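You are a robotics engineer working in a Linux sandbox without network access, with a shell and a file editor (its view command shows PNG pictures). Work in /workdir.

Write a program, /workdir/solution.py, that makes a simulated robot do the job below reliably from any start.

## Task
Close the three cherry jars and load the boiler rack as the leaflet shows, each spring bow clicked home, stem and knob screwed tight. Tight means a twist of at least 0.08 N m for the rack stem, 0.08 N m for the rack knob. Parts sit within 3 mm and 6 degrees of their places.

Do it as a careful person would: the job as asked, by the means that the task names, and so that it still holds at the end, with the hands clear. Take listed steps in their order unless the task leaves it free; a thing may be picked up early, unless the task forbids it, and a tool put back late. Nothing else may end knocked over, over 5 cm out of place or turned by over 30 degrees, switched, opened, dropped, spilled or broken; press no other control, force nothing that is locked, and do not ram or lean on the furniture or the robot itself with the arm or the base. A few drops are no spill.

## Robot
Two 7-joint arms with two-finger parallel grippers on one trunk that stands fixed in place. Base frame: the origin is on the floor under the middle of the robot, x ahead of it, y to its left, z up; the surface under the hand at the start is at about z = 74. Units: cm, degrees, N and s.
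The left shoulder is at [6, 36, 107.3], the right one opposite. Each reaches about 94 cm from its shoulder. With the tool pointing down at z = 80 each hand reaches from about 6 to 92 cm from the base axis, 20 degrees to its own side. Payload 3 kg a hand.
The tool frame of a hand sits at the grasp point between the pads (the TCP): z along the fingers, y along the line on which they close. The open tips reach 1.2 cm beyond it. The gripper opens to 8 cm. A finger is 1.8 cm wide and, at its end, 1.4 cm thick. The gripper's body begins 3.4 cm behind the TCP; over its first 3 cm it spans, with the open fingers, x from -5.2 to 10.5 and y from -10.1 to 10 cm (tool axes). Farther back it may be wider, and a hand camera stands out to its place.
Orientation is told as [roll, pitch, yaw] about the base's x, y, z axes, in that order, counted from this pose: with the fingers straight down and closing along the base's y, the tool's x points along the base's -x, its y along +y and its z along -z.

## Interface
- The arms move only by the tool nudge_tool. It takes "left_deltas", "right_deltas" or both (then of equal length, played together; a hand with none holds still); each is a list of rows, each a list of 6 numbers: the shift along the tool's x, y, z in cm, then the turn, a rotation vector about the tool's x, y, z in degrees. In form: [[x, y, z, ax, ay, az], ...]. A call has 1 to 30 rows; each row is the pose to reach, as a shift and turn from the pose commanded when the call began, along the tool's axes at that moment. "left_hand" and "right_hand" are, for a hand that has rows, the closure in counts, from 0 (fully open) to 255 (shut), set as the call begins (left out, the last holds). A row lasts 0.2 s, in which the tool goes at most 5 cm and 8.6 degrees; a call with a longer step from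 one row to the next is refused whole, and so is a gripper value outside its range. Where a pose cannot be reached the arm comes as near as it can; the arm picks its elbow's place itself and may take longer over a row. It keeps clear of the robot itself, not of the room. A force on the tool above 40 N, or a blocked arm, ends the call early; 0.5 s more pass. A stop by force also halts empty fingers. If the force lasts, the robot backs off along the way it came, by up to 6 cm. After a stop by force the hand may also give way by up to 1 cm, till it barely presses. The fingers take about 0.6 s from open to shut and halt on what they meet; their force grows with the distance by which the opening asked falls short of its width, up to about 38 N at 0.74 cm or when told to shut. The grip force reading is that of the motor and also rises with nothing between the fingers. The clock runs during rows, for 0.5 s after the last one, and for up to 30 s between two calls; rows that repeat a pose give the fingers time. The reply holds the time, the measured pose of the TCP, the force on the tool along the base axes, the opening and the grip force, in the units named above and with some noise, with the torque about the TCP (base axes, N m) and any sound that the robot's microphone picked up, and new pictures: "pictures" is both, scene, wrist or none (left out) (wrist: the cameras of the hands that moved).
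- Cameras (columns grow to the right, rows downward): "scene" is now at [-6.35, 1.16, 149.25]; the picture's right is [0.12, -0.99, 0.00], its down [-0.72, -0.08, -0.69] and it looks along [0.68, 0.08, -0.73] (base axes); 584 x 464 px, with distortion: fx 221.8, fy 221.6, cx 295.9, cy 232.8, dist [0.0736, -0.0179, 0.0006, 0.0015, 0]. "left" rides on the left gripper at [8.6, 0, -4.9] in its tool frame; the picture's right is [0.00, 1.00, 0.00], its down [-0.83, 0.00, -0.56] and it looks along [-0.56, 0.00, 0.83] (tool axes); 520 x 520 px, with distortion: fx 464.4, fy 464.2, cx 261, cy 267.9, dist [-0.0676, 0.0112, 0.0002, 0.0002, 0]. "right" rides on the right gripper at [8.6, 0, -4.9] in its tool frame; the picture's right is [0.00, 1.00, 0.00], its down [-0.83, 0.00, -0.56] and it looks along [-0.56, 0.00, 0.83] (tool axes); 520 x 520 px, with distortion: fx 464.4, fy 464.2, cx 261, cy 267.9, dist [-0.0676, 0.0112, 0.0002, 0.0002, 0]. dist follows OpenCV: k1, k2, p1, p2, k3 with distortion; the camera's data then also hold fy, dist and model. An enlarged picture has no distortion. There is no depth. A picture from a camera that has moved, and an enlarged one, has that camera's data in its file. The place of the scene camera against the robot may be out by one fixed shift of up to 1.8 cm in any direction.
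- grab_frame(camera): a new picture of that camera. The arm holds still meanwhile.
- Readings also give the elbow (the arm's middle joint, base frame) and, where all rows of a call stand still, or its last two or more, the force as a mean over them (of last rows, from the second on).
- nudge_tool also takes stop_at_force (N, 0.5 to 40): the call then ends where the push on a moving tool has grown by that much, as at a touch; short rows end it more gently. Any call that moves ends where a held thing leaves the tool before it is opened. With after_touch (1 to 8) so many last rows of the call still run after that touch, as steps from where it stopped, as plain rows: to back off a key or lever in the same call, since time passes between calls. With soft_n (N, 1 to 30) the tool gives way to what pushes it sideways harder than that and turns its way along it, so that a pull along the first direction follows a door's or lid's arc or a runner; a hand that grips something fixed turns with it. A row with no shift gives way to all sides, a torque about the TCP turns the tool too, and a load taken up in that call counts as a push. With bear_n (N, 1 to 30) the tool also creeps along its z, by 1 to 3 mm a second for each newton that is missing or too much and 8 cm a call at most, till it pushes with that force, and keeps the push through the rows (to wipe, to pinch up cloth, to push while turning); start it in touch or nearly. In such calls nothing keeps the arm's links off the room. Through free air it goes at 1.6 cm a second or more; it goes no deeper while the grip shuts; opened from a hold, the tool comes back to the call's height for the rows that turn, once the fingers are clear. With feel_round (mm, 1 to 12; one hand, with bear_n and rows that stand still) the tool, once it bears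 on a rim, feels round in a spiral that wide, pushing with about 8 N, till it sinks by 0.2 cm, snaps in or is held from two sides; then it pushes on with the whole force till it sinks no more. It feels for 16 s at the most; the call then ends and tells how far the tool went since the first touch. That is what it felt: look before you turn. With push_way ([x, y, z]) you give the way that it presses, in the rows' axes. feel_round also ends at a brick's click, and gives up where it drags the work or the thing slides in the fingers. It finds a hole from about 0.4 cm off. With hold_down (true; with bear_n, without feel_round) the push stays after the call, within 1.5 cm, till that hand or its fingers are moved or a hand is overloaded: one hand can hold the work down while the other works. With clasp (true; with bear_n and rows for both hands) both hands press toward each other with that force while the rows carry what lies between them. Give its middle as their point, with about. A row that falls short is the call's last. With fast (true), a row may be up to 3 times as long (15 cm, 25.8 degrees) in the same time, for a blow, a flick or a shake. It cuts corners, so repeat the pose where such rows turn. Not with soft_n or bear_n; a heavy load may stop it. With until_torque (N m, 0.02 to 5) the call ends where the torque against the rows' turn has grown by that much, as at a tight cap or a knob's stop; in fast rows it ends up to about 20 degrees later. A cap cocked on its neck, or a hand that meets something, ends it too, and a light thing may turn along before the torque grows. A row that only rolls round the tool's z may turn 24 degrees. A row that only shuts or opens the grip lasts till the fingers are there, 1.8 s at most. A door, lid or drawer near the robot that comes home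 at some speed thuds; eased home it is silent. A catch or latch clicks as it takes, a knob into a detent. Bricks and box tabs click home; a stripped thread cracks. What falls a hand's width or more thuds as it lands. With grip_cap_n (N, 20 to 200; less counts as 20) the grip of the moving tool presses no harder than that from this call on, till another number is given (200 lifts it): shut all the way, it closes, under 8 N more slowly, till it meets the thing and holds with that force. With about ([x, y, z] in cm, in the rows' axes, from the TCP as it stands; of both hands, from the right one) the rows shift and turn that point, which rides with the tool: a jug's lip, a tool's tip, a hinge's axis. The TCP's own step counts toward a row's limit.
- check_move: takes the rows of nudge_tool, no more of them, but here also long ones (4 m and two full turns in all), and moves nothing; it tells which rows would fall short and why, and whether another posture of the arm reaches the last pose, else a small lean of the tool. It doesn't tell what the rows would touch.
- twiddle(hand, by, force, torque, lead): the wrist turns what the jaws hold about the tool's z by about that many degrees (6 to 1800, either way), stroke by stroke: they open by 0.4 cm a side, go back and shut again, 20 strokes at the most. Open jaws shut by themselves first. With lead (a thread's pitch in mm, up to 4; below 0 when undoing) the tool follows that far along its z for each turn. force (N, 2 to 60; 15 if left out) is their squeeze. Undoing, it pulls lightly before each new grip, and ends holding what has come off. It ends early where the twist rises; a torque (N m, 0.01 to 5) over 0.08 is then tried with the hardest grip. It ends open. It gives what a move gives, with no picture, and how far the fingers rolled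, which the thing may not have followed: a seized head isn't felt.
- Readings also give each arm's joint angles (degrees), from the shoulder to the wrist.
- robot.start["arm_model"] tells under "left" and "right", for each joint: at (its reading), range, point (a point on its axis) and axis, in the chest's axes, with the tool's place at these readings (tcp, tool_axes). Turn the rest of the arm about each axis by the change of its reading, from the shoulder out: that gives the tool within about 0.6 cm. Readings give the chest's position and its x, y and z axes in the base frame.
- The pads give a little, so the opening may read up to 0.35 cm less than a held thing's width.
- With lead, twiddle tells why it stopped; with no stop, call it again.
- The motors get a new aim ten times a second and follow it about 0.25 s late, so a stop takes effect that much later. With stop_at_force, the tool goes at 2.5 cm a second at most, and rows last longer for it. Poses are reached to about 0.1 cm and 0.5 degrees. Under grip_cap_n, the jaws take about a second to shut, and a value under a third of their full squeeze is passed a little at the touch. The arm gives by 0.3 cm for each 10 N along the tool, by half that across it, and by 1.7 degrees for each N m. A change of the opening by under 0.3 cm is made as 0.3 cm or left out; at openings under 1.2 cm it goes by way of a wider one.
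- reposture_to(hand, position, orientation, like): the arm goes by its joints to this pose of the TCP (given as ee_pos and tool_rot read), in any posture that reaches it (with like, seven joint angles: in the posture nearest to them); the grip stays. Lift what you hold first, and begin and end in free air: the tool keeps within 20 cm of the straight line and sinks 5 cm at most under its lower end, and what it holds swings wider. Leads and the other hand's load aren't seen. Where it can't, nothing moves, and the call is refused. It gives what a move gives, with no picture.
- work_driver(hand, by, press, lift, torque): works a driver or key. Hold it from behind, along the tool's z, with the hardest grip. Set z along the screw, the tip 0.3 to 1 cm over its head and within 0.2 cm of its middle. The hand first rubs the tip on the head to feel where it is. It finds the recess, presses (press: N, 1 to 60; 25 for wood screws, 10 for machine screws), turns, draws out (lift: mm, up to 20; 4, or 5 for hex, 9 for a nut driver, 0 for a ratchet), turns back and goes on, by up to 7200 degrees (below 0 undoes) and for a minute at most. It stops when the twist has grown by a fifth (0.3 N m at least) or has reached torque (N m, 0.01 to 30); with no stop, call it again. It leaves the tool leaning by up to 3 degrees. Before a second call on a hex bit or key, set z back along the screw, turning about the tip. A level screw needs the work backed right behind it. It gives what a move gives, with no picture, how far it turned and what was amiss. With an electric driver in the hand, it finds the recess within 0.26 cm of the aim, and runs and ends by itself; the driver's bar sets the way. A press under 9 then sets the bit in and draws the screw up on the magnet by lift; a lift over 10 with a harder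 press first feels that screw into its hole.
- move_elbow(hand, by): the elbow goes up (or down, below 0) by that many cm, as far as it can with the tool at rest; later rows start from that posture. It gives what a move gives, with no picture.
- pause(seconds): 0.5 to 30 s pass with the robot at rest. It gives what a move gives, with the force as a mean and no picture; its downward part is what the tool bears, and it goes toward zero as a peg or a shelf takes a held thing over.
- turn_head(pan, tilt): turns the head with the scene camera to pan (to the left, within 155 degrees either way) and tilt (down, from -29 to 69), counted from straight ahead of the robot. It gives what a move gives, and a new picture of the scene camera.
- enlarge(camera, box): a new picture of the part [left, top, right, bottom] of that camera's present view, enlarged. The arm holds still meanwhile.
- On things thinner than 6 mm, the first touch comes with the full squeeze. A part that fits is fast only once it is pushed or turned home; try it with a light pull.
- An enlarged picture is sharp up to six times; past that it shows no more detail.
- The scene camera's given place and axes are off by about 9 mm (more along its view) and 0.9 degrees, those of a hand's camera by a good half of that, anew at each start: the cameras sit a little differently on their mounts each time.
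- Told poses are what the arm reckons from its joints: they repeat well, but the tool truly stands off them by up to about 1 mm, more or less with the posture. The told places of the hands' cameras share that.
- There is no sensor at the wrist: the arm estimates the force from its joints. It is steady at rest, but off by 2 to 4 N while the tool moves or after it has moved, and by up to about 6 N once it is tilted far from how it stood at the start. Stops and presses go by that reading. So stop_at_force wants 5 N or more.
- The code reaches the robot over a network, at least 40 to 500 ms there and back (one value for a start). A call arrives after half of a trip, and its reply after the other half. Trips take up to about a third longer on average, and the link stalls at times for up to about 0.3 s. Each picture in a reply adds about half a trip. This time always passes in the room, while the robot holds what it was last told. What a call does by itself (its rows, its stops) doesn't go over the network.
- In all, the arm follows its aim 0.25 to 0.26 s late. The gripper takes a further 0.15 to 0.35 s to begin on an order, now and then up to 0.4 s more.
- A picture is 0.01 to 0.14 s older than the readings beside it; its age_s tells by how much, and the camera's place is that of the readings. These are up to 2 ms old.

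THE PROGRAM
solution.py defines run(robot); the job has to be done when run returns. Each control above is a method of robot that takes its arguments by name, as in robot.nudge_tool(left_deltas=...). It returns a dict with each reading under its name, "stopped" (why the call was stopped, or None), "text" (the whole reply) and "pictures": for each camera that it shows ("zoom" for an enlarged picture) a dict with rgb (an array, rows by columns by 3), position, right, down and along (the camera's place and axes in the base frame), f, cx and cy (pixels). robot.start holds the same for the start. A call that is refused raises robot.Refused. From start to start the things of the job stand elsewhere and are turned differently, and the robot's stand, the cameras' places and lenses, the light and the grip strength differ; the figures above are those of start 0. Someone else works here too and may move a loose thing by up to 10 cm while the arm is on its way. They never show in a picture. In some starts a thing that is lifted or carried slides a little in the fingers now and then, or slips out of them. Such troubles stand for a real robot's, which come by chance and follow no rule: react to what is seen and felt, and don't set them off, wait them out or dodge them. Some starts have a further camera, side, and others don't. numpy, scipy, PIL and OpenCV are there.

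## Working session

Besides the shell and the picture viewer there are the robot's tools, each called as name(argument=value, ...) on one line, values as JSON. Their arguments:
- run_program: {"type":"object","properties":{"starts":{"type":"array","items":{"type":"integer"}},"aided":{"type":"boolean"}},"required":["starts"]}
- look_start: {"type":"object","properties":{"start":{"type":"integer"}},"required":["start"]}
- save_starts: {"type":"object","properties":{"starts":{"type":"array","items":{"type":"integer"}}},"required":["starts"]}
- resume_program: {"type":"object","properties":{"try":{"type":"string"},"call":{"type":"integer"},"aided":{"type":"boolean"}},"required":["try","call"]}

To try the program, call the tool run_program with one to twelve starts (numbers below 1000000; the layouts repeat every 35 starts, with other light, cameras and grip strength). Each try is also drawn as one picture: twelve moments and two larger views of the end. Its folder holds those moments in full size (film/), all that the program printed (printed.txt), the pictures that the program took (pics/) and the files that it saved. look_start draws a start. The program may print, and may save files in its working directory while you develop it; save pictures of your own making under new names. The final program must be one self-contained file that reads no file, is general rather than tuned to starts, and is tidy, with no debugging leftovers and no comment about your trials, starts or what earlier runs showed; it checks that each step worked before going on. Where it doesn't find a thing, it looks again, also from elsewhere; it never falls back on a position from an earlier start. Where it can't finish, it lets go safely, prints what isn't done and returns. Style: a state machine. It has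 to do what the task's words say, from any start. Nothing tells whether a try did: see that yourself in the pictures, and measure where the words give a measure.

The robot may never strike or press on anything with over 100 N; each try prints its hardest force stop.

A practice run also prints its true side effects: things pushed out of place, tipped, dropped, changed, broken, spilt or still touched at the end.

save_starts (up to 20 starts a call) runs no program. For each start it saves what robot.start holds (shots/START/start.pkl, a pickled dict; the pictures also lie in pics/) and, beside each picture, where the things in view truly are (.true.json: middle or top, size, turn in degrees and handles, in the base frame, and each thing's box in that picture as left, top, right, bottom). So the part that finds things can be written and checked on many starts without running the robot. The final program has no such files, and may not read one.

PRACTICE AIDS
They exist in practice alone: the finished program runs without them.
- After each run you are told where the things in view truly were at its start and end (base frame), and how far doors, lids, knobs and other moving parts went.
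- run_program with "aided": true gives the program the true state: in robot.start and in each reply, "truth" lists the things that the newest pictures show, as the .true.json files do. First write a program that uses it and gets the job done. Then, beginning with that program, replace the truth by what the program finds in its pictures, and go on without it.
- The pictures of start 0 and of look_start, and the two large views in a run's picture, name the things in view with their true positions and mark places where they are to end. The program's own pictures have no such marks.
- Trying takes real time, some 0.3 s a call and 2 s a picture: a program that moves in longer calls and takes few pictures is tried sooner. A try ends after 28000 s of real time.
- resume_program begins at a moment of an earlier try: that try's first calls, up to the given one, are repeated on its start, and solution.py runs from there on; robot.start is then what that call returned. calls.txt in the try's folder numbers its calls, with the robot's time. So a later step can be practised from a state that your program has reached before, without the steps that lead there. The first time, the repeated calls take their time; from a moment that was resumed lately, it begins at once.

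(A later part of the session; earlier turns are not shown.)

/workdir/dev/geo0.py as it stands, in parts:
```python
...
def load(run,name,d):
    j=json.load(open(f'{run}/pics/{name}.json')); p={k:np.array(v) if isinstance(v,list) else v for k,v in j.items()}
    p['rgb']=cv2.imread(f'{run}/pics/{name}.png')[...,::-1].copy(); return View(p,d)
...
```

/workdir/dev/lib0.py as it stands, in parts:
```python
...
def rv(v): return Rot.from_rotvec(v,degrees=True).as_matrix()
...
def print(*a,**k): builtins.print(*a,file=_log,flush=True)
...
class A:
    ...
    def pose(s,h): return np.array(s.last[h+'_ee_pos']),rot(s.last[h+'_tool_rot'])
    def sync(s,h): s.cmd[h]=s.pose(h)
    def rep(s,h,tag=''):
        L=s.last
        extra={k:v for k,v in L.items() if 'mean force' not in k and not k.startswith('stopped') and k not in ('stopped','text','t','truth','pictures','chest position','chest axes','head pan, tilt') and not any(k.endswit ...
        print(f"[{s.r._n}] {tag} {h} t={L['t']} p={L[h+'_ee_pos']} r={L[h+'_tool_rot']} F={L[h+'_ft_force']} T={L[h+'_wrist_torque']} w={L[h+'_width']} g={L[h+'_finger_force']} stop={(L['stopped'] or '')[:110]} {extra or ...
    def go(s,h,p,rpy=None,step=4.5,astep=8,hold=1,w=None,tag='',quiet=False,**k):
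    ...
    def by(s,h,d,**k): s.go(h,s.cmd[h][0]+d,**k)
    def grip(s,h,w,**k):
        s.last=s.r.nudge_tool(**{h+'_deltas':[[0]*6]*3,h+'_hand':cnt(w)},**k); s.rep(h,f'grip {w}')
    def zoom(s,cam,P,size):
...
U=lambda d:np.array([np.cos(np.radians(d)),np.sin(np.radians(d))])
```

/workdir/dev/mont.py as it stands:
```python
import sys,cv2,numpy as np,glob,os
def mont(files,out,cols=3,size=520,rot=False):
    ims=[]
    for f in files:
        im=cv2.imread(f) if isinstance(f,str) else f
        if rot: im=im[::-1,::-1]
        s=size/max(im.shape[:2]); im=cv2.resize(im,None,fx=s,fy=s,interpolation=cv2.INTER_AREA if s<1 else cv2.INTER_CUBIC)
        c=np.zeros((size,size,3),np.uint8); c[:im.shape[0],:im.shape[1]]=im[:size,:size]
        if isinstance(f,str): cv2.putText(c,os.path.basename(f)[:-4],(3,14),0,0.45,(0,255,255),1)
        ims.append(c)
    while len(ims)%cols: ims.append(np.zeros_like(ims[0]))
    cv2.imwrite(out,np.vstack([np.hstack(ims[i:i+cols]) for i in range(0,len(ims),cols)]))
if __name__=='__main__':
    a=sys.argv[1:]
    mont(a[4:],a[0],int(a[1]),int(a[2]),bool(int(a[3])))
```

View /tmp/m.png

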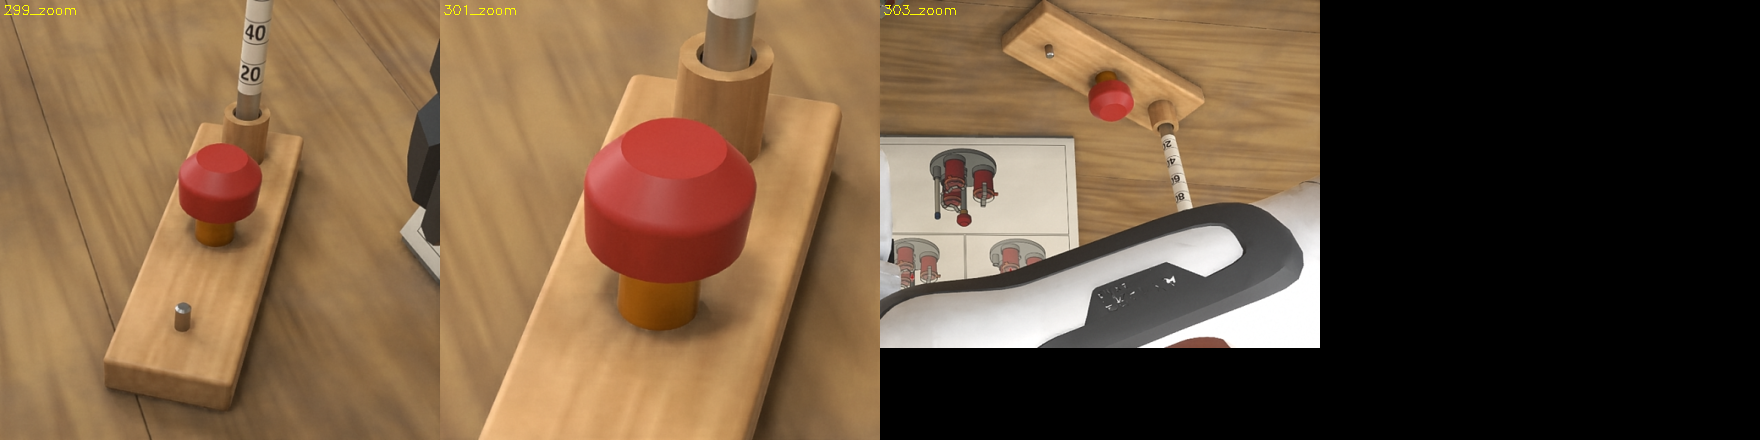

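```bash
cd /workdir && cat dev/lib0.py > solution.py && cat >> solution.py <<'EOF'
def tr(a,names,cam):
    r=a.r.grab_frame(camera=cam)
    print('   ',[(t['name'],t['centre'],t['yaw'],t['tilt']) for t in r['truth'] if t['name'] in names])
def tw(a,h,**k):
    a.last=a.r.twiddle(hand=h,**k); a.sync(h); a.rep(h,'twiddle %s'%k)
def unw(a,h,p,yaw):
    for i in range(6):
        q7=a.last[h+'_joint angles'][6]
        if abs(q7-45)<50: break
        R=a.cmd[h][1]@rv([0,0,np.clip(q7-45,-90,90)]); a.go(h,a.cmd[h][0],R,quiet=True)
    a.go(h,p,[0,0,yaw])
def run(robot):
    a=A(robot); c=np.array([57.92,3.7]); ry=179; h='left'; N=('rack stem','rack knob','boiler rack','boiler thermometer')
    st=np.array([65.6,25.3]); kn=np.array([69.0,31.4]); th=np.array([72.4,37.5])
    unw(a,h,[*c,87.6],0); a.grip(h,0)
    for y in (-2,-4,-6,-8,-12,-20,-35,-30,-25):
        a.go(h,[*c,87.6],[0,0,y],hold=3); tr(a,N[:1],h)
    a.grip(h,2.6)
    a.by(h,[0,0,12],step=2); a.go(h,[*kn,100],[0,0,61],w=6); a.zoom(h,[*kn,80],20)
    a.go(h,[*kn,79.0],step=1,stop_at_force=8); a.zoom(h,[*kn,78],10); a.zoom('scene',[*kn,85],30); a.grip(h,0); tr(a,N,h); a.by(h,[0,0,2],step=.5); a.go(h,[*kn,100]); a.zoom(h,[*kn,98.5],8); tr(a,N,h)
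    a.go(h,[*c,100],[0,0,29]); a.go(h,[*c,94],step=2); a.zoom(h,[*c,91],8); tr(a,N,h)
    a.go(h,[*c,91.6],step=.15,stop_at_force=6,tag='down'); a.zoom(h,[*c,90],8); tr(a,N,h)
    for i in range(5):
        tw(a,h,by=720,lead=1.25,torque=0.12); tr(a,N,h)
        if a.last['stopped']: break
    a.zoom(h,[*c,90],8); z=a.cmd[h][0][2]
    unw(a,h,[*c,z],0); a.grip(h,0)
    for y in (-2,-4,-6,-8,-10,-8,-6):
        a.go(h,[*c,z],[0,0,y],hold=3); tr(a,N[:3],h)
    a.grip(h,5)
    a.by(h,[0,0,10],step=2); a.go(h,[*th,102],[0,0,29],w=4)
    a.go(h,[*th,91.0],step=2); a.zoom(h,[*th,84],18); a.grip(h,0); tr(a,N,h); a.by(h,[0,0,4],step=.5); a.by(h,[0,0,8]); a.zoom(h,[*th,89],6); tr(a,N,h)
    s=c+7.3*U(ry+30)
    a.go(h,[*s,103],[0,0,29]); a.go(h,[*s,94.5],step=2); a.zoom(h,[*s,79],6); tr(a,N,h)
    a.go(h,[*s,89.5],step=.2,stop_at_force=6,tag='down'); a.zoom(h,[*s,79],6); tr(a,N,h); a.grip(h,3); a.by(h,[0,0,8],step=2); tr(a,N,h); a.zoom('scene',[*c,85],30)
EOF
```

```text
(no output)
```

resume_program(try="runs/015_start0", call=246, aided=true)

```text
start 0: the program ran to its end; ended at 642 s after 89 calls; force stops 0; side effects: none; picture: runs/017_start0/film.png
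truly, at the start (base frame, cm): boiler rack middle [57.9, 3.7, 76.3], turned 179.0 degrees; cherry jar middle [42.1, 38.7, 78.1], turned -177.0 degrees; rubber ring middle [47.9, -14.9, 76.5], turned 175.0 degrees; glass lid middle [56.8, -15.7, 77.0], turned -95.0 degrees; cherry jar middle [41.5, 15.7, 78.1], turned -62.0 degrees; rubber ring middle [47.2, -23.4, 76.5], turned 175.0 degrees; glass lid middle [56.1, -24.1, 77.0], turned -95.0 degrees; cherry jar middle [53.3, 35.5, 78.1], turned -82.0 degrees; rubber ring middle [46.5, -31.9, 76.5], turned 175.0 degrees; glass lid middle [55.4, -32.6, 77.0], turned -95.0 degrees; boiler thermometer middle [72.4, 37.5, 84.2], turned -119.0 degrees; spring bow middle [71.2, -37.6, 74.6], turned 117.0 degrees; spring bow middle [74.9, -2.1, 74.6], turned -107.0 degrees; spring bow middle [77.6, -26.1, 74.6], turned 42.0 degrees; rack stem middle [65.6, 25.3, 83.1], turned -119.0 degrees; rack knob middle [69.0, 31.4, 78.1], turned -119.0 degrees
truly, at the end (base frame, cm): boiler rack middle [57.9, 3.7, 76.3], turned 179.0 degrees; cherry jar middle [53.1, 6.6, 79.3], turned -177.0 degrees; rubber ring middle [52.7, 6.8, 82.7], turned 149.0 degrees; glass lid middle [53.2, 6.6, 83.4], turned -95.0 degrees; cherry jar middle [58.0, -1.8, 79.3], turned -62.0 degrees; rubber ring middle [63.4, 6.7, 82.7], turned 27.0 degrees; glass lid middle [62.8, 6.5, 83.4], turned -95.0 degrees; cherry jar middle [62.9, 6.5, 79.3], turned -83.0 degrees; rubber ring middle [57.9, -2.3, 82.7], turned -91.0 degrees; glass lid middle [57.9, -1.8, 83.4], turned -95.0 degrees; boiler thermometer middle [51.5, 0.2, 83.4], turned -119.0 degrees; spring bow middle [53.1, 6.6, 83.3], turned -121.0 degrees; spring bow middle [74.9, -2.1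, 74.6], turned -107.0 degrees; spring bow middle [77.6, -26.1, 74.6], turned 42.0 degrees; rack stem middle [57.9, 3.7, 82.9], turned -116.0 degrees; rack knob middle [57.9, 3.7, 90.9], turned -152.0 degrees
```

```bash
cd /workdir && cat runs/017_start0/log.txt | sed "s/('boiler rack', \[57.9, 3.7, 76.3\], 179.0, 0),//; s/('boiler thermometer', \[72.4, 37.5, 84.2\], -119.0, 0),//" | cut -c1-300; python3 dev/mont.py /tmp/m.png 4 440 1 runs/017_start0/pics/*zoom.png; tail -1 runs/017_start0/calls.txt; grep twiddle runs/017_start0/calls.txt
```

```text
[4]  left t=390.9 p=[57.99, 3.66, 87.58] r=[-0.1, 0.2, 0.2] F=[1.0, 1.3, 2.0] T=[-0.1, 0.04, 0.19] w=2.44 g=0.0 stop= 
[5] grip 0 left t=392.4 p=[57.98, 3.7, 87.59] r=[-0.1, 0.2, 0.2] F=[0.7, 2.3, 2.0] T=[-0.05, 0.05, 0.16] w=1.44 g=37.4 stop= 
[6]  left t=393.8 p=[57.98, 3.71, 87.59] r=[-0.1, 0.2, -1.6] F=[0.7, 0.9, 0.0] T=[0.0, 0.06, 0.32] w=1.44 g=37.7 stop= 
    [('rack stem', [57.9, 3.7, 82.9], -115.0, 0)]
[8]  left t=395.3 p=[57.98, 3.71, 87.59] r=[-0.1, 0.2, -3.5] F=[0.8, -1.0, 1.8] T=[0.13, 0.19, 0.22] w=1.44 g=38.0 stop= 
    [('rack stem', [57.9, 3.7, 82.9], -117.0, 0)]
[10]  left t=396.8 p=[57.98, 3.71, 87.59] r=[-0.1, 0.2, -5.7] F=[-1.6, -0.6, 0.4] T=[0.12, -0.18, 0.28] w=1.44 g=38.0 stop= 
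    [('rack stem', [57.9, 3.7, 82.9], -119.0, 0)]
[12]  left t=398.3 p=[57.99, 3.7, 87.59] r=[0.0, 0.2, -7.6] F=[-0.6, -1.8, -0.1] T=[0.18, 0.0, 0.06] w=1.44 g=38.7 stop= 
    [('rack stem', [57.9, 3.7, 82.9], -119.0, 0)]
[14]  left t=399.9 p=[57.96, 3.7, 87.59] r=[0.0, -0.1, -11.7] F=[0.8, 0.7, -0.6] T=[-0.02, 0.03, 0.21] w=1.41 g=38.2 stop= 
    [('rack stem', [57.9, 3.7, 82.9], -119.0, 0)]
[16]  left t=401.4 p=[58.01, 3.68, 87.59] r=[0.1, -0.1, -19.5] F=[1.6, -1.0, 0.9] T=[-0.11, 0.05, 0.42] w=1.44 g=38.0 stop= 
    [('rack stem', [57.9, 3.7, 82.9], -119.0, 0)]
[18]  left t=403.1 p=[57.87, 3.77, 87.61] r=[-0.1, 0.0, -34.5] F=[-1.7, 1.5, 0.6] T=[-0.13, 0.14, 0.3] w=1.44 g=37.8 stop= 
    [('rack stem', [57.9, 3.7, 82.9], -119.0, 0)]
[20]  left t=404.6 p=[57.87, 3.76, 87.61] r=[0.0, 0.0, -30.1] F=[-2.1, 2.4, 1.8] T=[-0.14, -0.01, 0.09] w=1.44 g=38.1 stop= 
    [('rack stem', [57.9, 3.7, 82.9], -114.0, 0)]
[22]  left t=406.1 p=[57.87, 3.76, 87.62] r=[0.0, 0.0, -25.3] F=[-3.5, 1.2, 0.6] T=[-0.04, -0.14, 0.1] w=1.44 g=38.1 stop= 
    [('rack stem', [57.9, 3.7, 82.9], -110.0, 0)]
[24] grip 2.6 left t=407.9 p=[57.97, 3.76, 87.59] r=[0.0, 0.0, -24.8] F=[-1.2, 0.0, 0.6] T=[0.02, -0.14, 0.21] w=2.66 g=0.0 stop= 
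[25]  left t=409.8 p=[57.92, 3.71, 99.62] r=[0.0, 0.0, -24.8] F=[0.1, 1.0, 2.2] T=[-0.04, 0.06, 0.11] w=2.66 g=0.0 stop= 
[26]  left t=412.8 p=[68.94, 31.48, 99.91] r=[0.0, -0.2, 61.4] F=[-0.4, -0.4, 1.6] T=[-0.01, 0.02, 0.16] w=5.96 g=0.0 stop= 
[27] zoom left
[28]  left t=422.1 p=[68.93, 31.5, 79.0] r=[0.0, 0.0, 61.3] F=[0.7, 1.8, 0.0] T=[-0.25, 0.06, 0.22] w=5.96 g=0.0 stop= 
[29] zoom left
[31] zoom scene
[32] grip 0 left t=424.3 p=[68.94, 31.5, 79.0] r=[0.0, 0.0, 61.3] F=[0.8, 2.0, -0.3] T=[-0.3, 0.07, 0.18] w=3.81 g=37.9 stop= 
    [ ('rack stem', [57.9, 3.7, 82.9], -109.0, 0), ('rack knob', [68.9, 31.5, 78.1], -119.0, 0)]
[34]  left t=426.1 p=[68.93, 31.46, 80.97] r=[0.0, 0.0, 61.3] F=[-0.1, 0.0, -1.2] T=[0.0, -0.03, 0.13] w=3.81 g=37.7 stop= 
[35]  left t=427.8 p=[68.92, 31.44, 99.97] r=[0.0, 0.0, 61.3] F=[-1.7, 0.2, -0.7] T=[-0.13, -0.1, 0.16] w=3.81 g=38.2 stop= 
[36] zoom left
    [ ('boiler thermometer', [72.3, 37.5, 84.2], -119.0, 0), ('rack stem', [57.9, 3.7, 82.9], -109.0, 0), ('rack knob', [68.9, 31.4, 99.1], -119.0, 0)]
[38]  left t=430.4 p=[57.94, 3.7, 99.96] r=[-0.2, 0.1, 29.4] F=[-1.1, 0.9, -1.5] T=[-0.16, -0.17, 0.34] w=3.81 g=38.7 stop= 
[39]  left t=431.8 p=[57.98, 3.68, 93.98] r=[-0.1, 0.1, 29.5] F=[1.2, 0.7, 0.3] T=[-0.07, 0.18, 0.03] w=3.81 g=38.1 stop= 
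[40] zoom left
    [ ('boiler thermometer', [72.3, 37.5, 84.2], -119.0, 0), ('rack stem', [57.9, 3.7, 82.9], -109.0, 0), ('rack knob', [57.9, 3.7, 93.1], -151.0, 0)]
[42] down left t=434.9 p=[57.97, 3.73, 92.61] r=[-0.1, 0.1, 29.5] F=[-1.9, 0.9, 0.3] T=[-0.16, -0.12, 0.23] w=3.81 g=37.8 stop=stopped in row 11 (left hand): the force on the tool changed by as much as was asked; the commanded pose now l 
[43] zoom left
    [ ('boiler thermometer', [72.3, 37.5, 84.2], -119.0, 0), ('rack stem', [57.9, 3.7, 82.9], -109.0, 0), ('rack knob', [57.9, 3.7, 91.7], -151.0, 0)]
[45] twiddle {'by': 720, 'lead': 1.25, 'torque': 0.12} left t=479.0 p=[57.91, 3.72, 92.36] r=[-0.6, 0.1, -151.4] F=[-1.4, 0.0, 0.5] T=[0.01, -0.1, 0.13] w=5.85 g=0.0 stop= {'fingers rolled': 720.0, 'strokes': 5}
    [ ('rack stem', [57.9, 3.7, 82.9], -109.0, 0), ('rack knob', [57.9, 3.7, 91.4], -151.0, 0)]
[47] twiddle {'by': 720, 'lead': 1.25, 'torque': 0.12} left t=532.8 p=[57.92, 3.7, 92.24] r=[-1.1, 0.0, -152.0] F=[1.0, 0.2, 2.1] T=[-0.07, 0.18, 0.19] w=5.85 g=0.0 stop= {'fingers rolled': 720.0, 'strokes': 6}
    [ ('rack stem', [57.9, 3.7, 82.9], -109.0, 0), ('rack knob', [57.9, 3.7, 91.2], -152.0, 0)]
[49] twiddle {'by': 720, 'lead': 1.25, 'torque': 0.12} left t=597.0 p=[57.93, 3.69, 92.16] r=[-0.7, 1.5, -85.9] F=[0.3, -0.2, 2.4] T=[0.02, 0.07, -0.01] w=5.92 g=0.1 stop=the twist at the wrist rose to the torque asked for {'fingers rolled': 683.0, 'strokes': 7}
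    [ ('rack stem', [57.9, 3.7, 82.9], -112.0, 0), ('rack knob', [57.9, 3.7, 90.9], -146.0, 0)]
[51] zoom left
[53]  left t=601.4 p=[57.91, 3.71, 92.16] r=[0.2, 0.0, 0.0] F=[0.8, 0.1, 0.9] T=[-0.06, 0.12, 0.15] w=5.92 g=0.2 stop= 
[54] grip 0 left t=603.0 p=[57.91, 3.71, 92.16] r=[0.3, 0.0, 0.0] F=[0.8, 0.0, 0.8] T=[-0.06, 0.1, 0.14] w=3.81 g=37.7 stop= 
[55]  left t=604.3 p=[57.91, 3.72, 92.16] r=[0.2, 0.0, -1.5] F=[1.1, 1.1, 1.1] T=[-0.1, 0.02, 0.15] w=3.81 g=38.2 stop= 
    [ ('rack stem', [57.9, 3.7, 82.9], -113.0, 0), ('rack knob', [57.9, 3.7, 90.9], -148.0, 0)]
[57]  left t=605.8 p=[57.91, 3.73, 92.16] r=[0.1, -0.1, -3.9] F=[0.1, 1.3, -0.3] T=[0.01, 0.18, 0.17] w=3.81 g=38.6 stop= 
    [ ('rack stem', [57.9, 3.7, 82.9], -114.0, 0), ('rack knob', [57.9, 3.7, 90.9], -150.0, 0)]
[59]  left t=607.4 p=[57.91, 3.73, 92.16] r=[0.2, -0.1, -5.7] F=[-0.5, 1.0, 1.3] T=[-0.15, 0.12, 0.18] w=3.81 g=37.6 stop= 
    [ ('rack stem', [57.9, 3.7, 82.9], -115.0, 0), ('rack knob', [57.9, 3.7, 90.9], -152.0, 0)]
[61]  left t=608.9 p=[57.91, 3.72, 92.16] r=[0.2, -0.1, -7.5] F=[-0.1, 0.6, 1.1] T=[-0.12, -0.05, 0.3] w=3.81 g=37.3 stop= 
    [ ('rack stem', [57.9, 3.7, 82.9], -116.0, 0), ('rack knob', [57.9, 3.7, 90.9], -154.0, 0)]
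[63]  left t=610.4 p=[57.91, 3.72, 92.16] r=[0.2, -0.1, -9.9] F=[0.7, -0.7, 0.3] T=[0.12, 0.19, 0.29] w=3.81 g=37.9 stop= 
    [ ('rack stem', [57.9, 3.7, 82.9], -117.0, 0), ('rack knob', [57.9, 3.7, 90.9], -156.0, 0)]
[65]  left t=611.9 p=[57.91, 3.71, 92.16] r=[0.3, -0.1, -8.3] F=[0.3, 0.6, 1.6] T=[-0.03, 0.18, -0.01] w=3.81 g=38.3 stop= 
    [ ('rack stem', [57.9, 3.7, 82.9], -116.0, 0), ('rack knob', [57.9, 3.7, 90.9], -154.0, 0)]
[67]  left t=613.4 p=[57.91, 3.71, 92.16] r=[0.2, -0.1, -6.3] F=[1.0, -0.6, 1.9] T=[0.06, 0.33, 0.05] w=3.81 g=38.1 stop= 
    [ ('rack stem', [57.9, 3.7, 82.9], -116.0, 0), ('rack knob', [57.9, 3.7, 90.9], -152.0, 0)]
[69] grip 5 left t=615.2 p=[57.91, 3.72, 92.16] r=[0.3, -0.1, -5.8] F=[0.7, -1.1, 1.7] T=[0.09, 0.25, 0.18] w=5.0 g=0.0 stop= 
[70]  left t=616.9 p=[57.93, 3.73, 102.18] r=[0.2, -0.1, -5.8] F=[0.0, -0.1, -0.1] T=[0.04, 0.09, 0.06] w=5.0 g=0.0 stop= 
[71]  left t=619.5 p=[72.39, 37.53, 101.94] r=[0.0, 0.2, 28.8] F=[0.9, 1.1, 0.9] T=[-0.11, 0.07, 0.01] w=4.0 g=0.1 stop= 
[72]  left t=621.5 p=[72.38, 37.49, 90.93] r=[0.0, 0.1, 28.8] F=[1.1, 1.5, 1.0] T=[-0.16, 0.09, 0.0] w=4.0 g=0.0 stop= 
[73] zoom left
[74] grip 0 left t=623.2 p=[72.39, 37.5, 90.95] r=[0.0, 0.1, 29.1] F=[1.9, 1.9, 0.7] T=[-0.29, 0.32, -0.02] w=1.41 g=38.2 stop= 
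    [  ('rack stem', [57.9, 3.7, 82.9], -116.0, 0), ('rack knob', [57.9, 3.7, 90.9], -152.0, 0)]
[76]  left t=625.9 p=[72.4, 37.54, 94.99] r=[0.0, 0.1, 29.1] F=[1.0, -0.7, -0.9] T=[-0.02, 0.17, 0.16] w=1.41 g=38.0 stop= 
[77]  left t=627.1 p=[72.36, 37.56, 103.01] r=[0.0, 0.1, 29.1] F=[1.6, 1.0, 1.4] T=[-0.08, 0.23, 0.14] w=1.41 g=37.8 stop= 
[78] zoom left
    [ ('boiler thermometer', [72.3, 37.6, 96.2], -119.0, 0), ('rack stem', [57.9, 3.7, 82.9], -116.0, 0), ('rack knob', [57.9, 3.7, 90.9], -152.0, 0)]
[80]  left t=630.3 p=[51.52, 0.12, 103.0] r=[0.0, 0.1, 29.1] F=[-1.0, 0.8, 1.2] T=[-0.09, -0.05, 0.17] w=1.41 g=37.9 stop= 
[81]  left t=632.1 p=[51.55, 0.2, 94.5] r=[0.0, 0.1, 29.1] F=[0.6, -0.4, 1.5] T=[0.15, 0.12, 0.01] w=1.41 g=38.1 stop= 
[82] zoom left
    [ ('boiler thermometer', [51.5, 0.2, 87.7], -119.0, 0), ('rack stem', [57.9, 3.7, 82.9], -116.0, 0), ('rack knob', [57.9, 3.7, 90.9], -152.0, 0)]
[84] down left t=638.0 p=[51.55, 0.18, 90.15] r=[0.0, 0.1, 29.1] F=[0.5, 2.0, 1.7] T=[-0.23, 0.13, 0.21] w=1.41 g=37.6 stop=stopped in row 25 (left hand): the force on the tool changed by as much as was asked; the commanded pose now l 
[85] zoom left
    [ ('boiler thermometer', [51.5, 0.2, 83.4], -119.0, 0), ('rack stem', [57.9, 3.7, 82.9], -116.0, 0), ('rack knob', [57.9, 3.7, 90.9], -152.0, 0)]
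[87] grip 3 left t=639.6 p=[51.55, 0.18, 90.15] r=[0.0, 0.1, 29.1] F=[0.3, 1.9, 1.4] T=[-0.2, 0.11, 0.2] w=3.0 g=0.0 stop= 
[88]  left t=641.2 p=[51.5, 0.18, 98.14] r=[0.0, 0.1, 29.1] F=[-0.3, 0.9, -0.3] T=[-0.09, -0.03, 0.2] w=3.0 g=0.1 stop= 
    [ ('boiler thermometer', [51.5, 0.2, 83.4], -119.0, 0), ('rack stem', [57.9, 3.7, 82.9], -116.0, 0), ('rack knob', [57.9, 3.7, 90.9], -152.0, 0)]
[90] zoom scene
335 641.4 s enlarge
235 320.4 s twiddle
239 371.2 s twiddle
243 383.5 s twiddle
290 479.0 s twiddle
292 532.8 s twiddle
294 597.0 s twiddle
```

View /tmp/m.png

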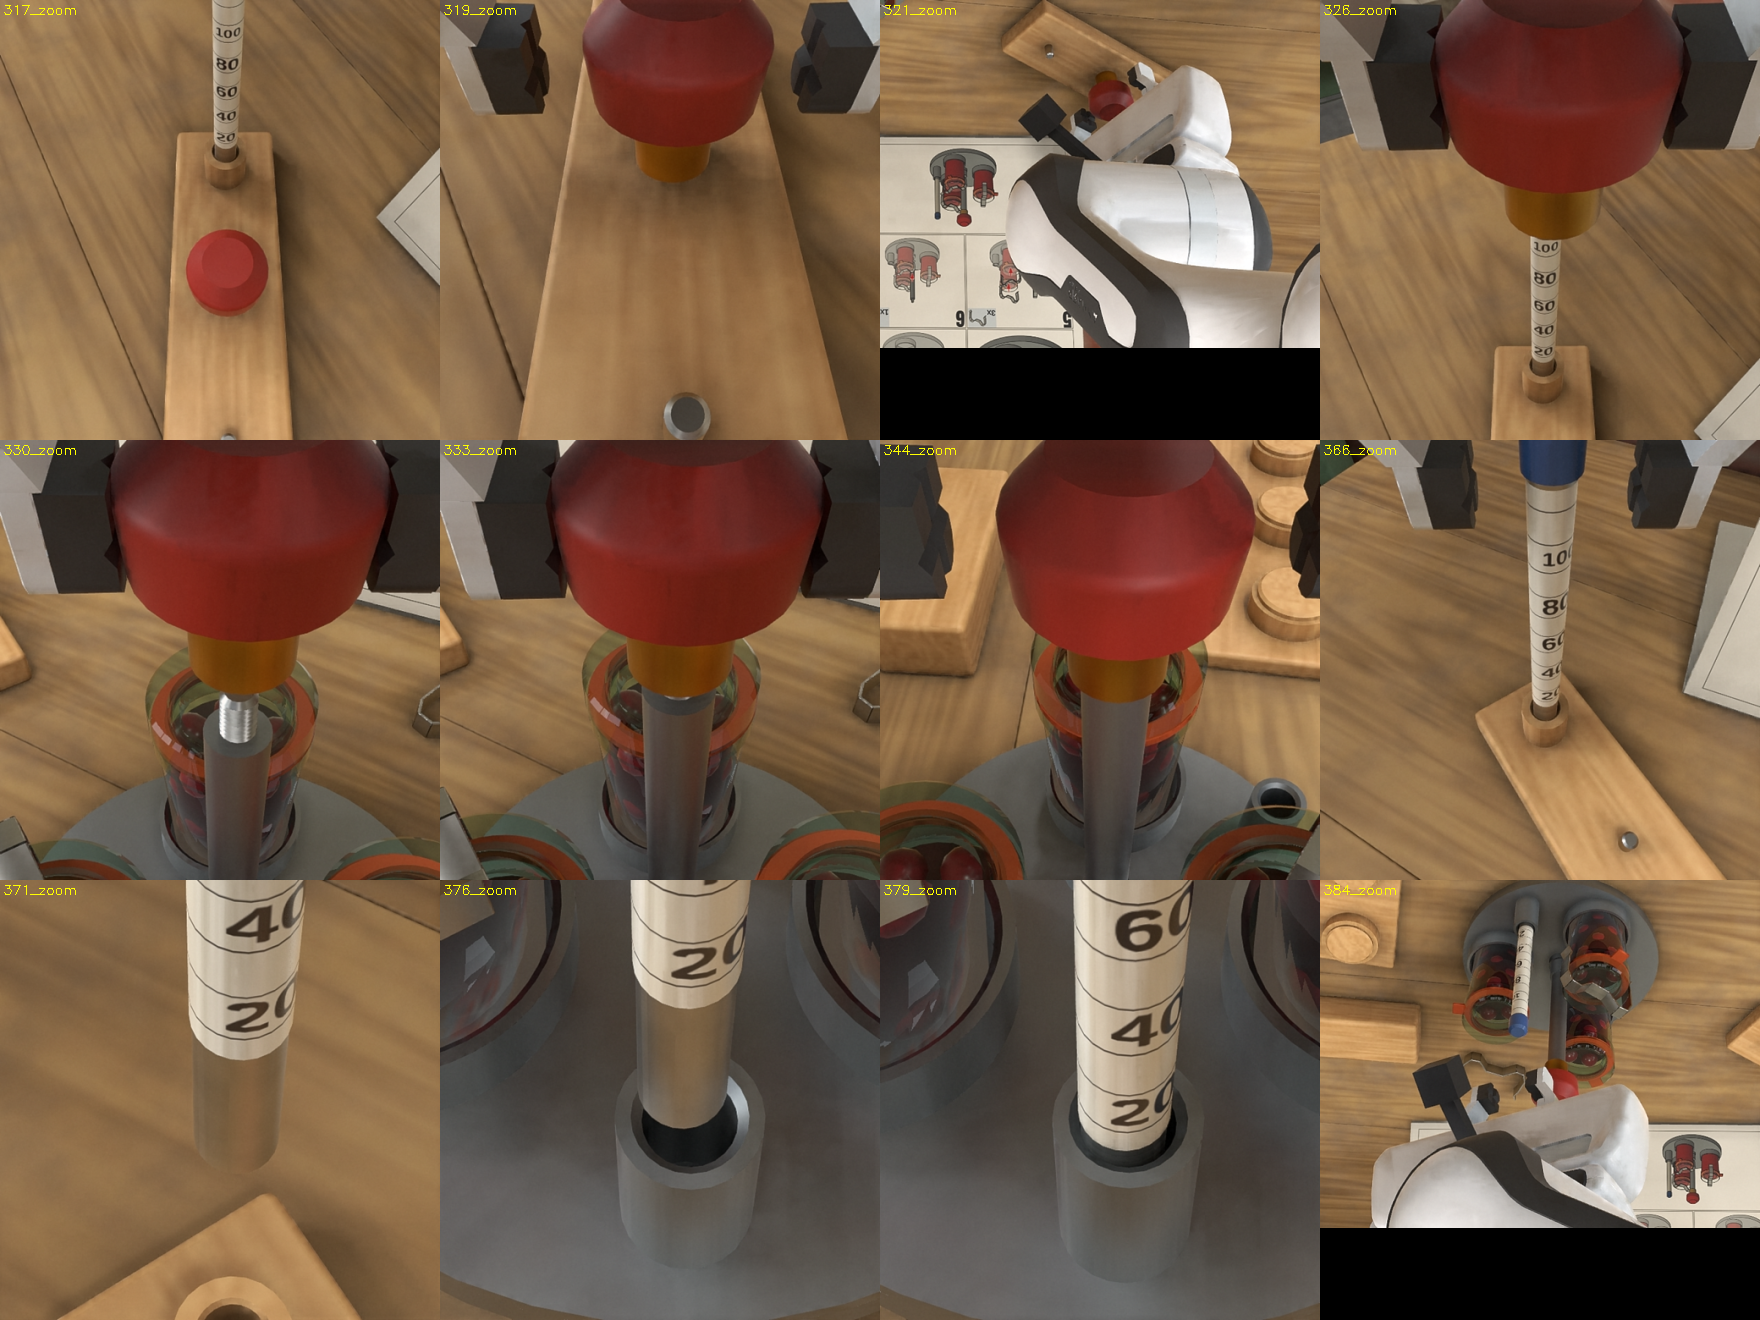

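```bash
cd /workdir
python3 - <<'EOF'
import json,glob,numpy as np,collections
names=collections.Counter()
S={'L':np.array([6,36,107.3]),'R':np.array([6,-36,107.3])}
def reach(p,z,h):
    v=np.array([p[0],p[1],z+21.07])-S[h]; return np.hypot(v[2],np.hypot(*v[:2])-8.8)
for s in range(20):
    T={}
    for f in glob.glob(f'shots/{s}/**/*.true.json',recursive=True):
        j=json.load(open(f)); 
        L=j if isinstance(j,list) else j.get('things',j)
        for t in L: T[(t['name'],tuple(t.get('centre',t.get('top',[]))))]=t
    for k in T: names[k[0]]+=1
    if s==0: print([ (k,T[k]['size']) for k in T])
    def l(n,z): return ' '.join('%d/%d'%(reach(k[1],z,'L'),reach(k[1],z,'R')) for k in T if n==k[0])
    print(s,'rack',l('boiler rack',85),'| jar',l('cherry jar',80),'| ring',l('rubber ring',77),'| lid',l('glass lid',78),'| bow',l('spring bow',75.3),'| skt',l('rack stem',88),l('rack knob',79),l('boiler thermometer',91))
print(names)
EOF
```

```text
[(('boiler rack', (57.9, 3.7, 76.3)), [18.4, 18.4, 4.7]), (('cherry jar', (42.1, 38.7, 78.1)), [5.8, 5.8, 8.2]), (('rubber ring', (47.9, -14.9, 76.5)), [6.8, 5.8, 0.2]), (('glass lid', (56.8, -15.7, 77.0)), [5.8, 5.8, 1.2]), (('cherry jar', (41.5, 15.7, 78.1)), [5.8, 5.8, 8.2]), (('rubber ring', (47.2, -23.4, 76.5)), [6.8, 5.8, 0.2]), (('glass lid', (56.1, -24.1, 77.0)), [5.8, 5.8, 1.2]), (('cherry jar', (53.3, 35.5, 78.1)), [5.8, 5.8, 8.2]), (('rubber ring', (46.5, -31.9, 76.5)), [6.8, 5.8, 0.2]), (('glass lid', (55.4, -32.6, 77.0)), [5.8, 5.8, 1.2]), (('boiler thermometer', (72.4, 37.5, 84.2)), [1.5, 1.5, 16.4]), (('spring bow', (71.2, -37.6, 74.6)), [6.9, 1.2, 4.2]), (('spring bow', (74.9, -2.1, 74.6)), [6.9, 1.2, 4.2]), (('spring bow', (77.6, -26.1, 74.6)), [6.9, 1.2, 4.2]), (('rack stem', (65.6, 25.3, 83.1)), [1.9, 1.9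, 14.2]), (('rack knob', (69.0, 31.4, 78.1)), [4.0, 4.0, 4.2])]
0 rack 52/56 | jar 28/74 32/54 39/77 | ring 57/39 64/35 70/33 | lid 64/46 69/43 76/41 | bow 90/57 70/68 86/64 | skt 51/76 54/83 57/90
1 rack 53/61 | jar 41/81 49/77 67/91 | ring 55/43 59/37 64/31 | lid 63/48 67/43 71/38 | bow 76/75 81/40 89/74 | skt 60/81 59/86 59/91
2 rack 49/55 | jar 45/76 54/77 28/56 | ring 59/38 67/39 75/42 | lid 69/48 77/50 | bow 73/72 102/78 93/56 | skt 65/75 64/80 62/84
3 rack 46/61 | jar 22/52 31/74 34/88 | ring 47/43 53/38 59/34 | lid 53/50 59/45 65/42 | bow 60/76 77/52 78/67 | skt 43/75 42/79 40/84
4 rack 62/57 | jar 31/54 62/89 65/79 | ring 65/32 72/30 79/30 | lid 71/40 77/38 84/38 | bow 85/62 91/53 75/57 | skt 45/64 45/70 46/76
5 rack 54/68 | jar 67/104 39/81 37/55 | ring 54/44 61/41 68/40 | lid 60/52 66/49 73/48 | bow 76/73 84/66 86/75 | skt 55/87 54/92 53/96
6 rack 40/66 | jar 65/73 49/89 61/78 | ring 57/53 63/50 69/47 | lid 64/61 69/57 75/55 | bow 87/69 47/50 79/52 | skt 61/91 62/97 63/102
7 rack 47/59 | jar 36/73 66/74 71/97 | ring 67/55 73/53 79/52 | lid 73/63 79/61 85/60 | bow 96/77 59/44 77/76 | skt 60/83 59/87 58/92
8 rack 50/53 | jar 35/66 52/73 49/82 | ring 62/38 70/37 78/38 | lid 66/46 74/46 81/47 | bow 82/59 93/59 95/72 | skt 63/82 65/89 67/95
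9 rack 53/60 | jar 44/71 39/77 54/88 | ring 68/54 74/52 81/51 | lid 75/62 80/60 86/60 | bow 63/44 74/72 69/77 | skt 69/88 71/94 73/100
10 rack 48/63 | jar 30/71 20/74 28/84 | ring 54/45 58/39 63/34 | lid 62/51 66/46 70/41 | bow 83/67 84/79 79/57 | skt 49/78 51/85 54/91
11 rack 67/64 | jar 39/80 47/60 64/96 | ring 71/47 78/46 85/47 | lid 77/56 83/55 90/55 | bow 97/72 52/45 49/36 | skt 59/71 59/77 59/83
12 rack 64/64 | jar 40/50 68/88 44/69 | ring 70/47 77/45 83/45 | lid 76/55 82/54 89/54 | bow 80/67 59/26 90/76 | skt 59/79 57/83 56/88
13 rack 60/74 | jar 39/70 47/90 68/112 | ring 57/53 63/50 69/47 | lid 64/61 69/57 75/55 | bow 41/45 38/55 89/67 | skt 59/89 60/94 60/99
14 rack 53/61 | jar 37/52 22/66 31/75 | ring 54/33 62/33 70/34 | lid 56/42 64/41 72/42 | bow 88/56 73/67 83/65 | skt 53/76 54/82 54/88
15 rack 53/59 | jar 61/87 64/82 55/96 | ring 58/43 64/40 70/38 | lid 64/51 70/48 76/46 | bow 67/29 92/69 71/72 | skt 52/75 50/79 48/83
16 rack 57/71 | jar 70/112 38/77 28/77 | ring 53/46 60/43 67/41 | lid 59/54 65/51 72/50 | bow 79/47 84/76 89/68 | skt 55/86 54/90 53/95
17 rack 53/61 | jar 40/43 29/59 47/80 | ring 53/40 60/37 67/35 | lid 59/48 65/45 72/44 | bow 70/74 78/69 88/62 | skt 63/87 61/90 59/94
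18 rack 55/50 | jar 68/72 36/54 56/89 | ring 73/46 80/45 87/46 | lid 80/55 86/54 92/54 | bow 96/74 63/35 104/70 | skt 58/72 54/74 50/77
19 rack 35/50 | jar 36/67 61/82 41/80 | ring 50/38 58/36 66/36 | lid 54/46 61/45 69/44 | bow 87/55 82/62 58/64 | skt 51/74 50/80 50/85
Counter({'cherry jar': 60, 'rubber ring': 60, 'spring bow': 60, 'glass lid': 59, 'boiler rack': 20, 'boiler thermometer': 20, 'rack stem': 20, 'rack knob': 20, 'lid holder': 1})
```

```bash
cd /workdir && cat dev/lib0.py > solution.py && cat >> solution.py <<'EOF'
S={'left':np.array([6,36.]),'right':np.array([6,-36.])}
def az(h,p): return np.degrees(np.arctan2(p[1]-S[h][1],p[0]-S[h][0]))
def ok(h,p): return 35<np.linalg.norm(np.array(p[:2])-S[h])<78
class W:
    def __init__(s,a): s.a=a; s.T=[]; s.up(a.r.start['truth'],'start')
    def up(s,T,tag,held=None):
        for i,t in enumerate(T):
            same=[k for k in s.T if k['name']==t['name']]
            N=3 if t['name'] in('cherry jar','rubber ring','glass lid','spring bow') else 1
            d=[np.linalg.norm(np.subtract(k['centre'],t['centre'])) for k in same]
            if d and min(d)<0.25: continue
            others=[u for u in T if u['name']==t['name']]
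            free=[k for k in same if min(np.linalg.norm(np.subtract(k['centre'],u['centre'])) for u in others)>=0.25]
            if len(same)<N and (held is None or held['name']!=t['name']): s.T.append(dict(t)); continue
            if not free: continue
            k=held if any(held is f for f in free) else min(free,key=lambda k:np.linalg.norm(np.subtract(k['centre'],t['centre'])))
            if k is not held: print('  MOVED',tag,t['name'],k['centre'],k['yaw'],'->',t['centre'],t['yaw'],t['tilt'])
            k.update(t)
    def see(s,h,tag,held=None):
        r=s.a.r.grab_frame(camera=h); s.up(r['truth'],tag,held)
        if held is not None: print('   held',tag,np.array(held['centre'])-s.a.pose(h)[0],held['tilt'],r[h+'_width'])
def run(robot):
    a=A(robot); w=W(a)
    a.go('right',[35,-55,105],[0,0,-30],quiet=True); a.go('left',[35,55,105],[0,0,30],quiet=True); w.see('scene','park')
    rack=[t for t in w.T if t['name']=='boiler rack'][0]
    done=[]
    for name,h,zg,zp,op in (('cherry jar','left',79.7,80.9,7.8),('glass lid','right',77.8,84.0,7.4)):
        n=0
        for t in [t for t in w.T if t['name']==name]:
            slot=lambda:np.array(rack['centre'][:2])+5.55*U(rack['yaw']+90+120*n)
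            if not ok(h,t['centre']) or not ok(h,slot()) or (h=='right' and n>=len(done)): print('skip',name); continue
            for i in range(3):
                c=t['centre'][:2]; a.by(h,[0,0,max(0,96-a.cmd[h][0][2])],quiet=True); a.go(h,[*c,96],[0,0,az(h,c)],w=op,quiet=True); w.see(h,'over')
                if np.allclose(c,t['centre'][:2],atol=.2):
                    a.go(h,[*c,zg+6],quiet=True); w.see(h,'hover')
                    if np.allclose(c,t['centre'][:2],atol=.2): break
            a.go(h,[*c,zg],step=.5,stop_at_force=8,quiet=True); w.see(h,'down')
            if a.last['stopped']: a.rep(h,'down'); a.by(h,[0,0,15],quiet=True); continue
            a.grip(h,0); w.see(h,'grip',t); lost=False
            for tag in ('lift','carry','lower'):
                q=slot()
                if tag=='lift': a.go(h,[*c,93],quiet=True)
                elif tag=='carry': a.go(h,[*q,93],[0,0,az(h,q)],quiet=True)
                else: a.go(h,[*q,zp+2.5],quiet=True)
                if a.last['stopped'] or 'heard' in a.last: a.rep(h,tag); lost=True
                w.see(h,tag,t)
                if lost: break
            if lost:
                a.last=robot.pause(seconds=2); a.rep(h,'after'); w.see(h,'after',t); w.see('scene','after'); print('   LOST',t); a.by(h,[0,0,10],quiet=True); continue
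            off=np.array(t['centre'][:2])-a.pose(h)[0][:2]
            a.go(h,[*(slot()-off),zp+2.5],quiet=True); a.go(h,[*(slot()-off),zp-1.5],step=.25,stop_at_force=7,tag='seat'); a.go(h,a.cmd[h][0],w=7,hold=3,quiet=True); a.by(h,[0,0,8],quiet=True); w.see(h,'released',t); n+=1
            if h=='left': done.append(t)
        a.by(h,[0,0,10],quiet=True); a.go(h,[35,55 if h=='left' else -55,105],[0,0,30 if h=='left' else -30],quiet=True)
EOF
```

```text
(no output)
```

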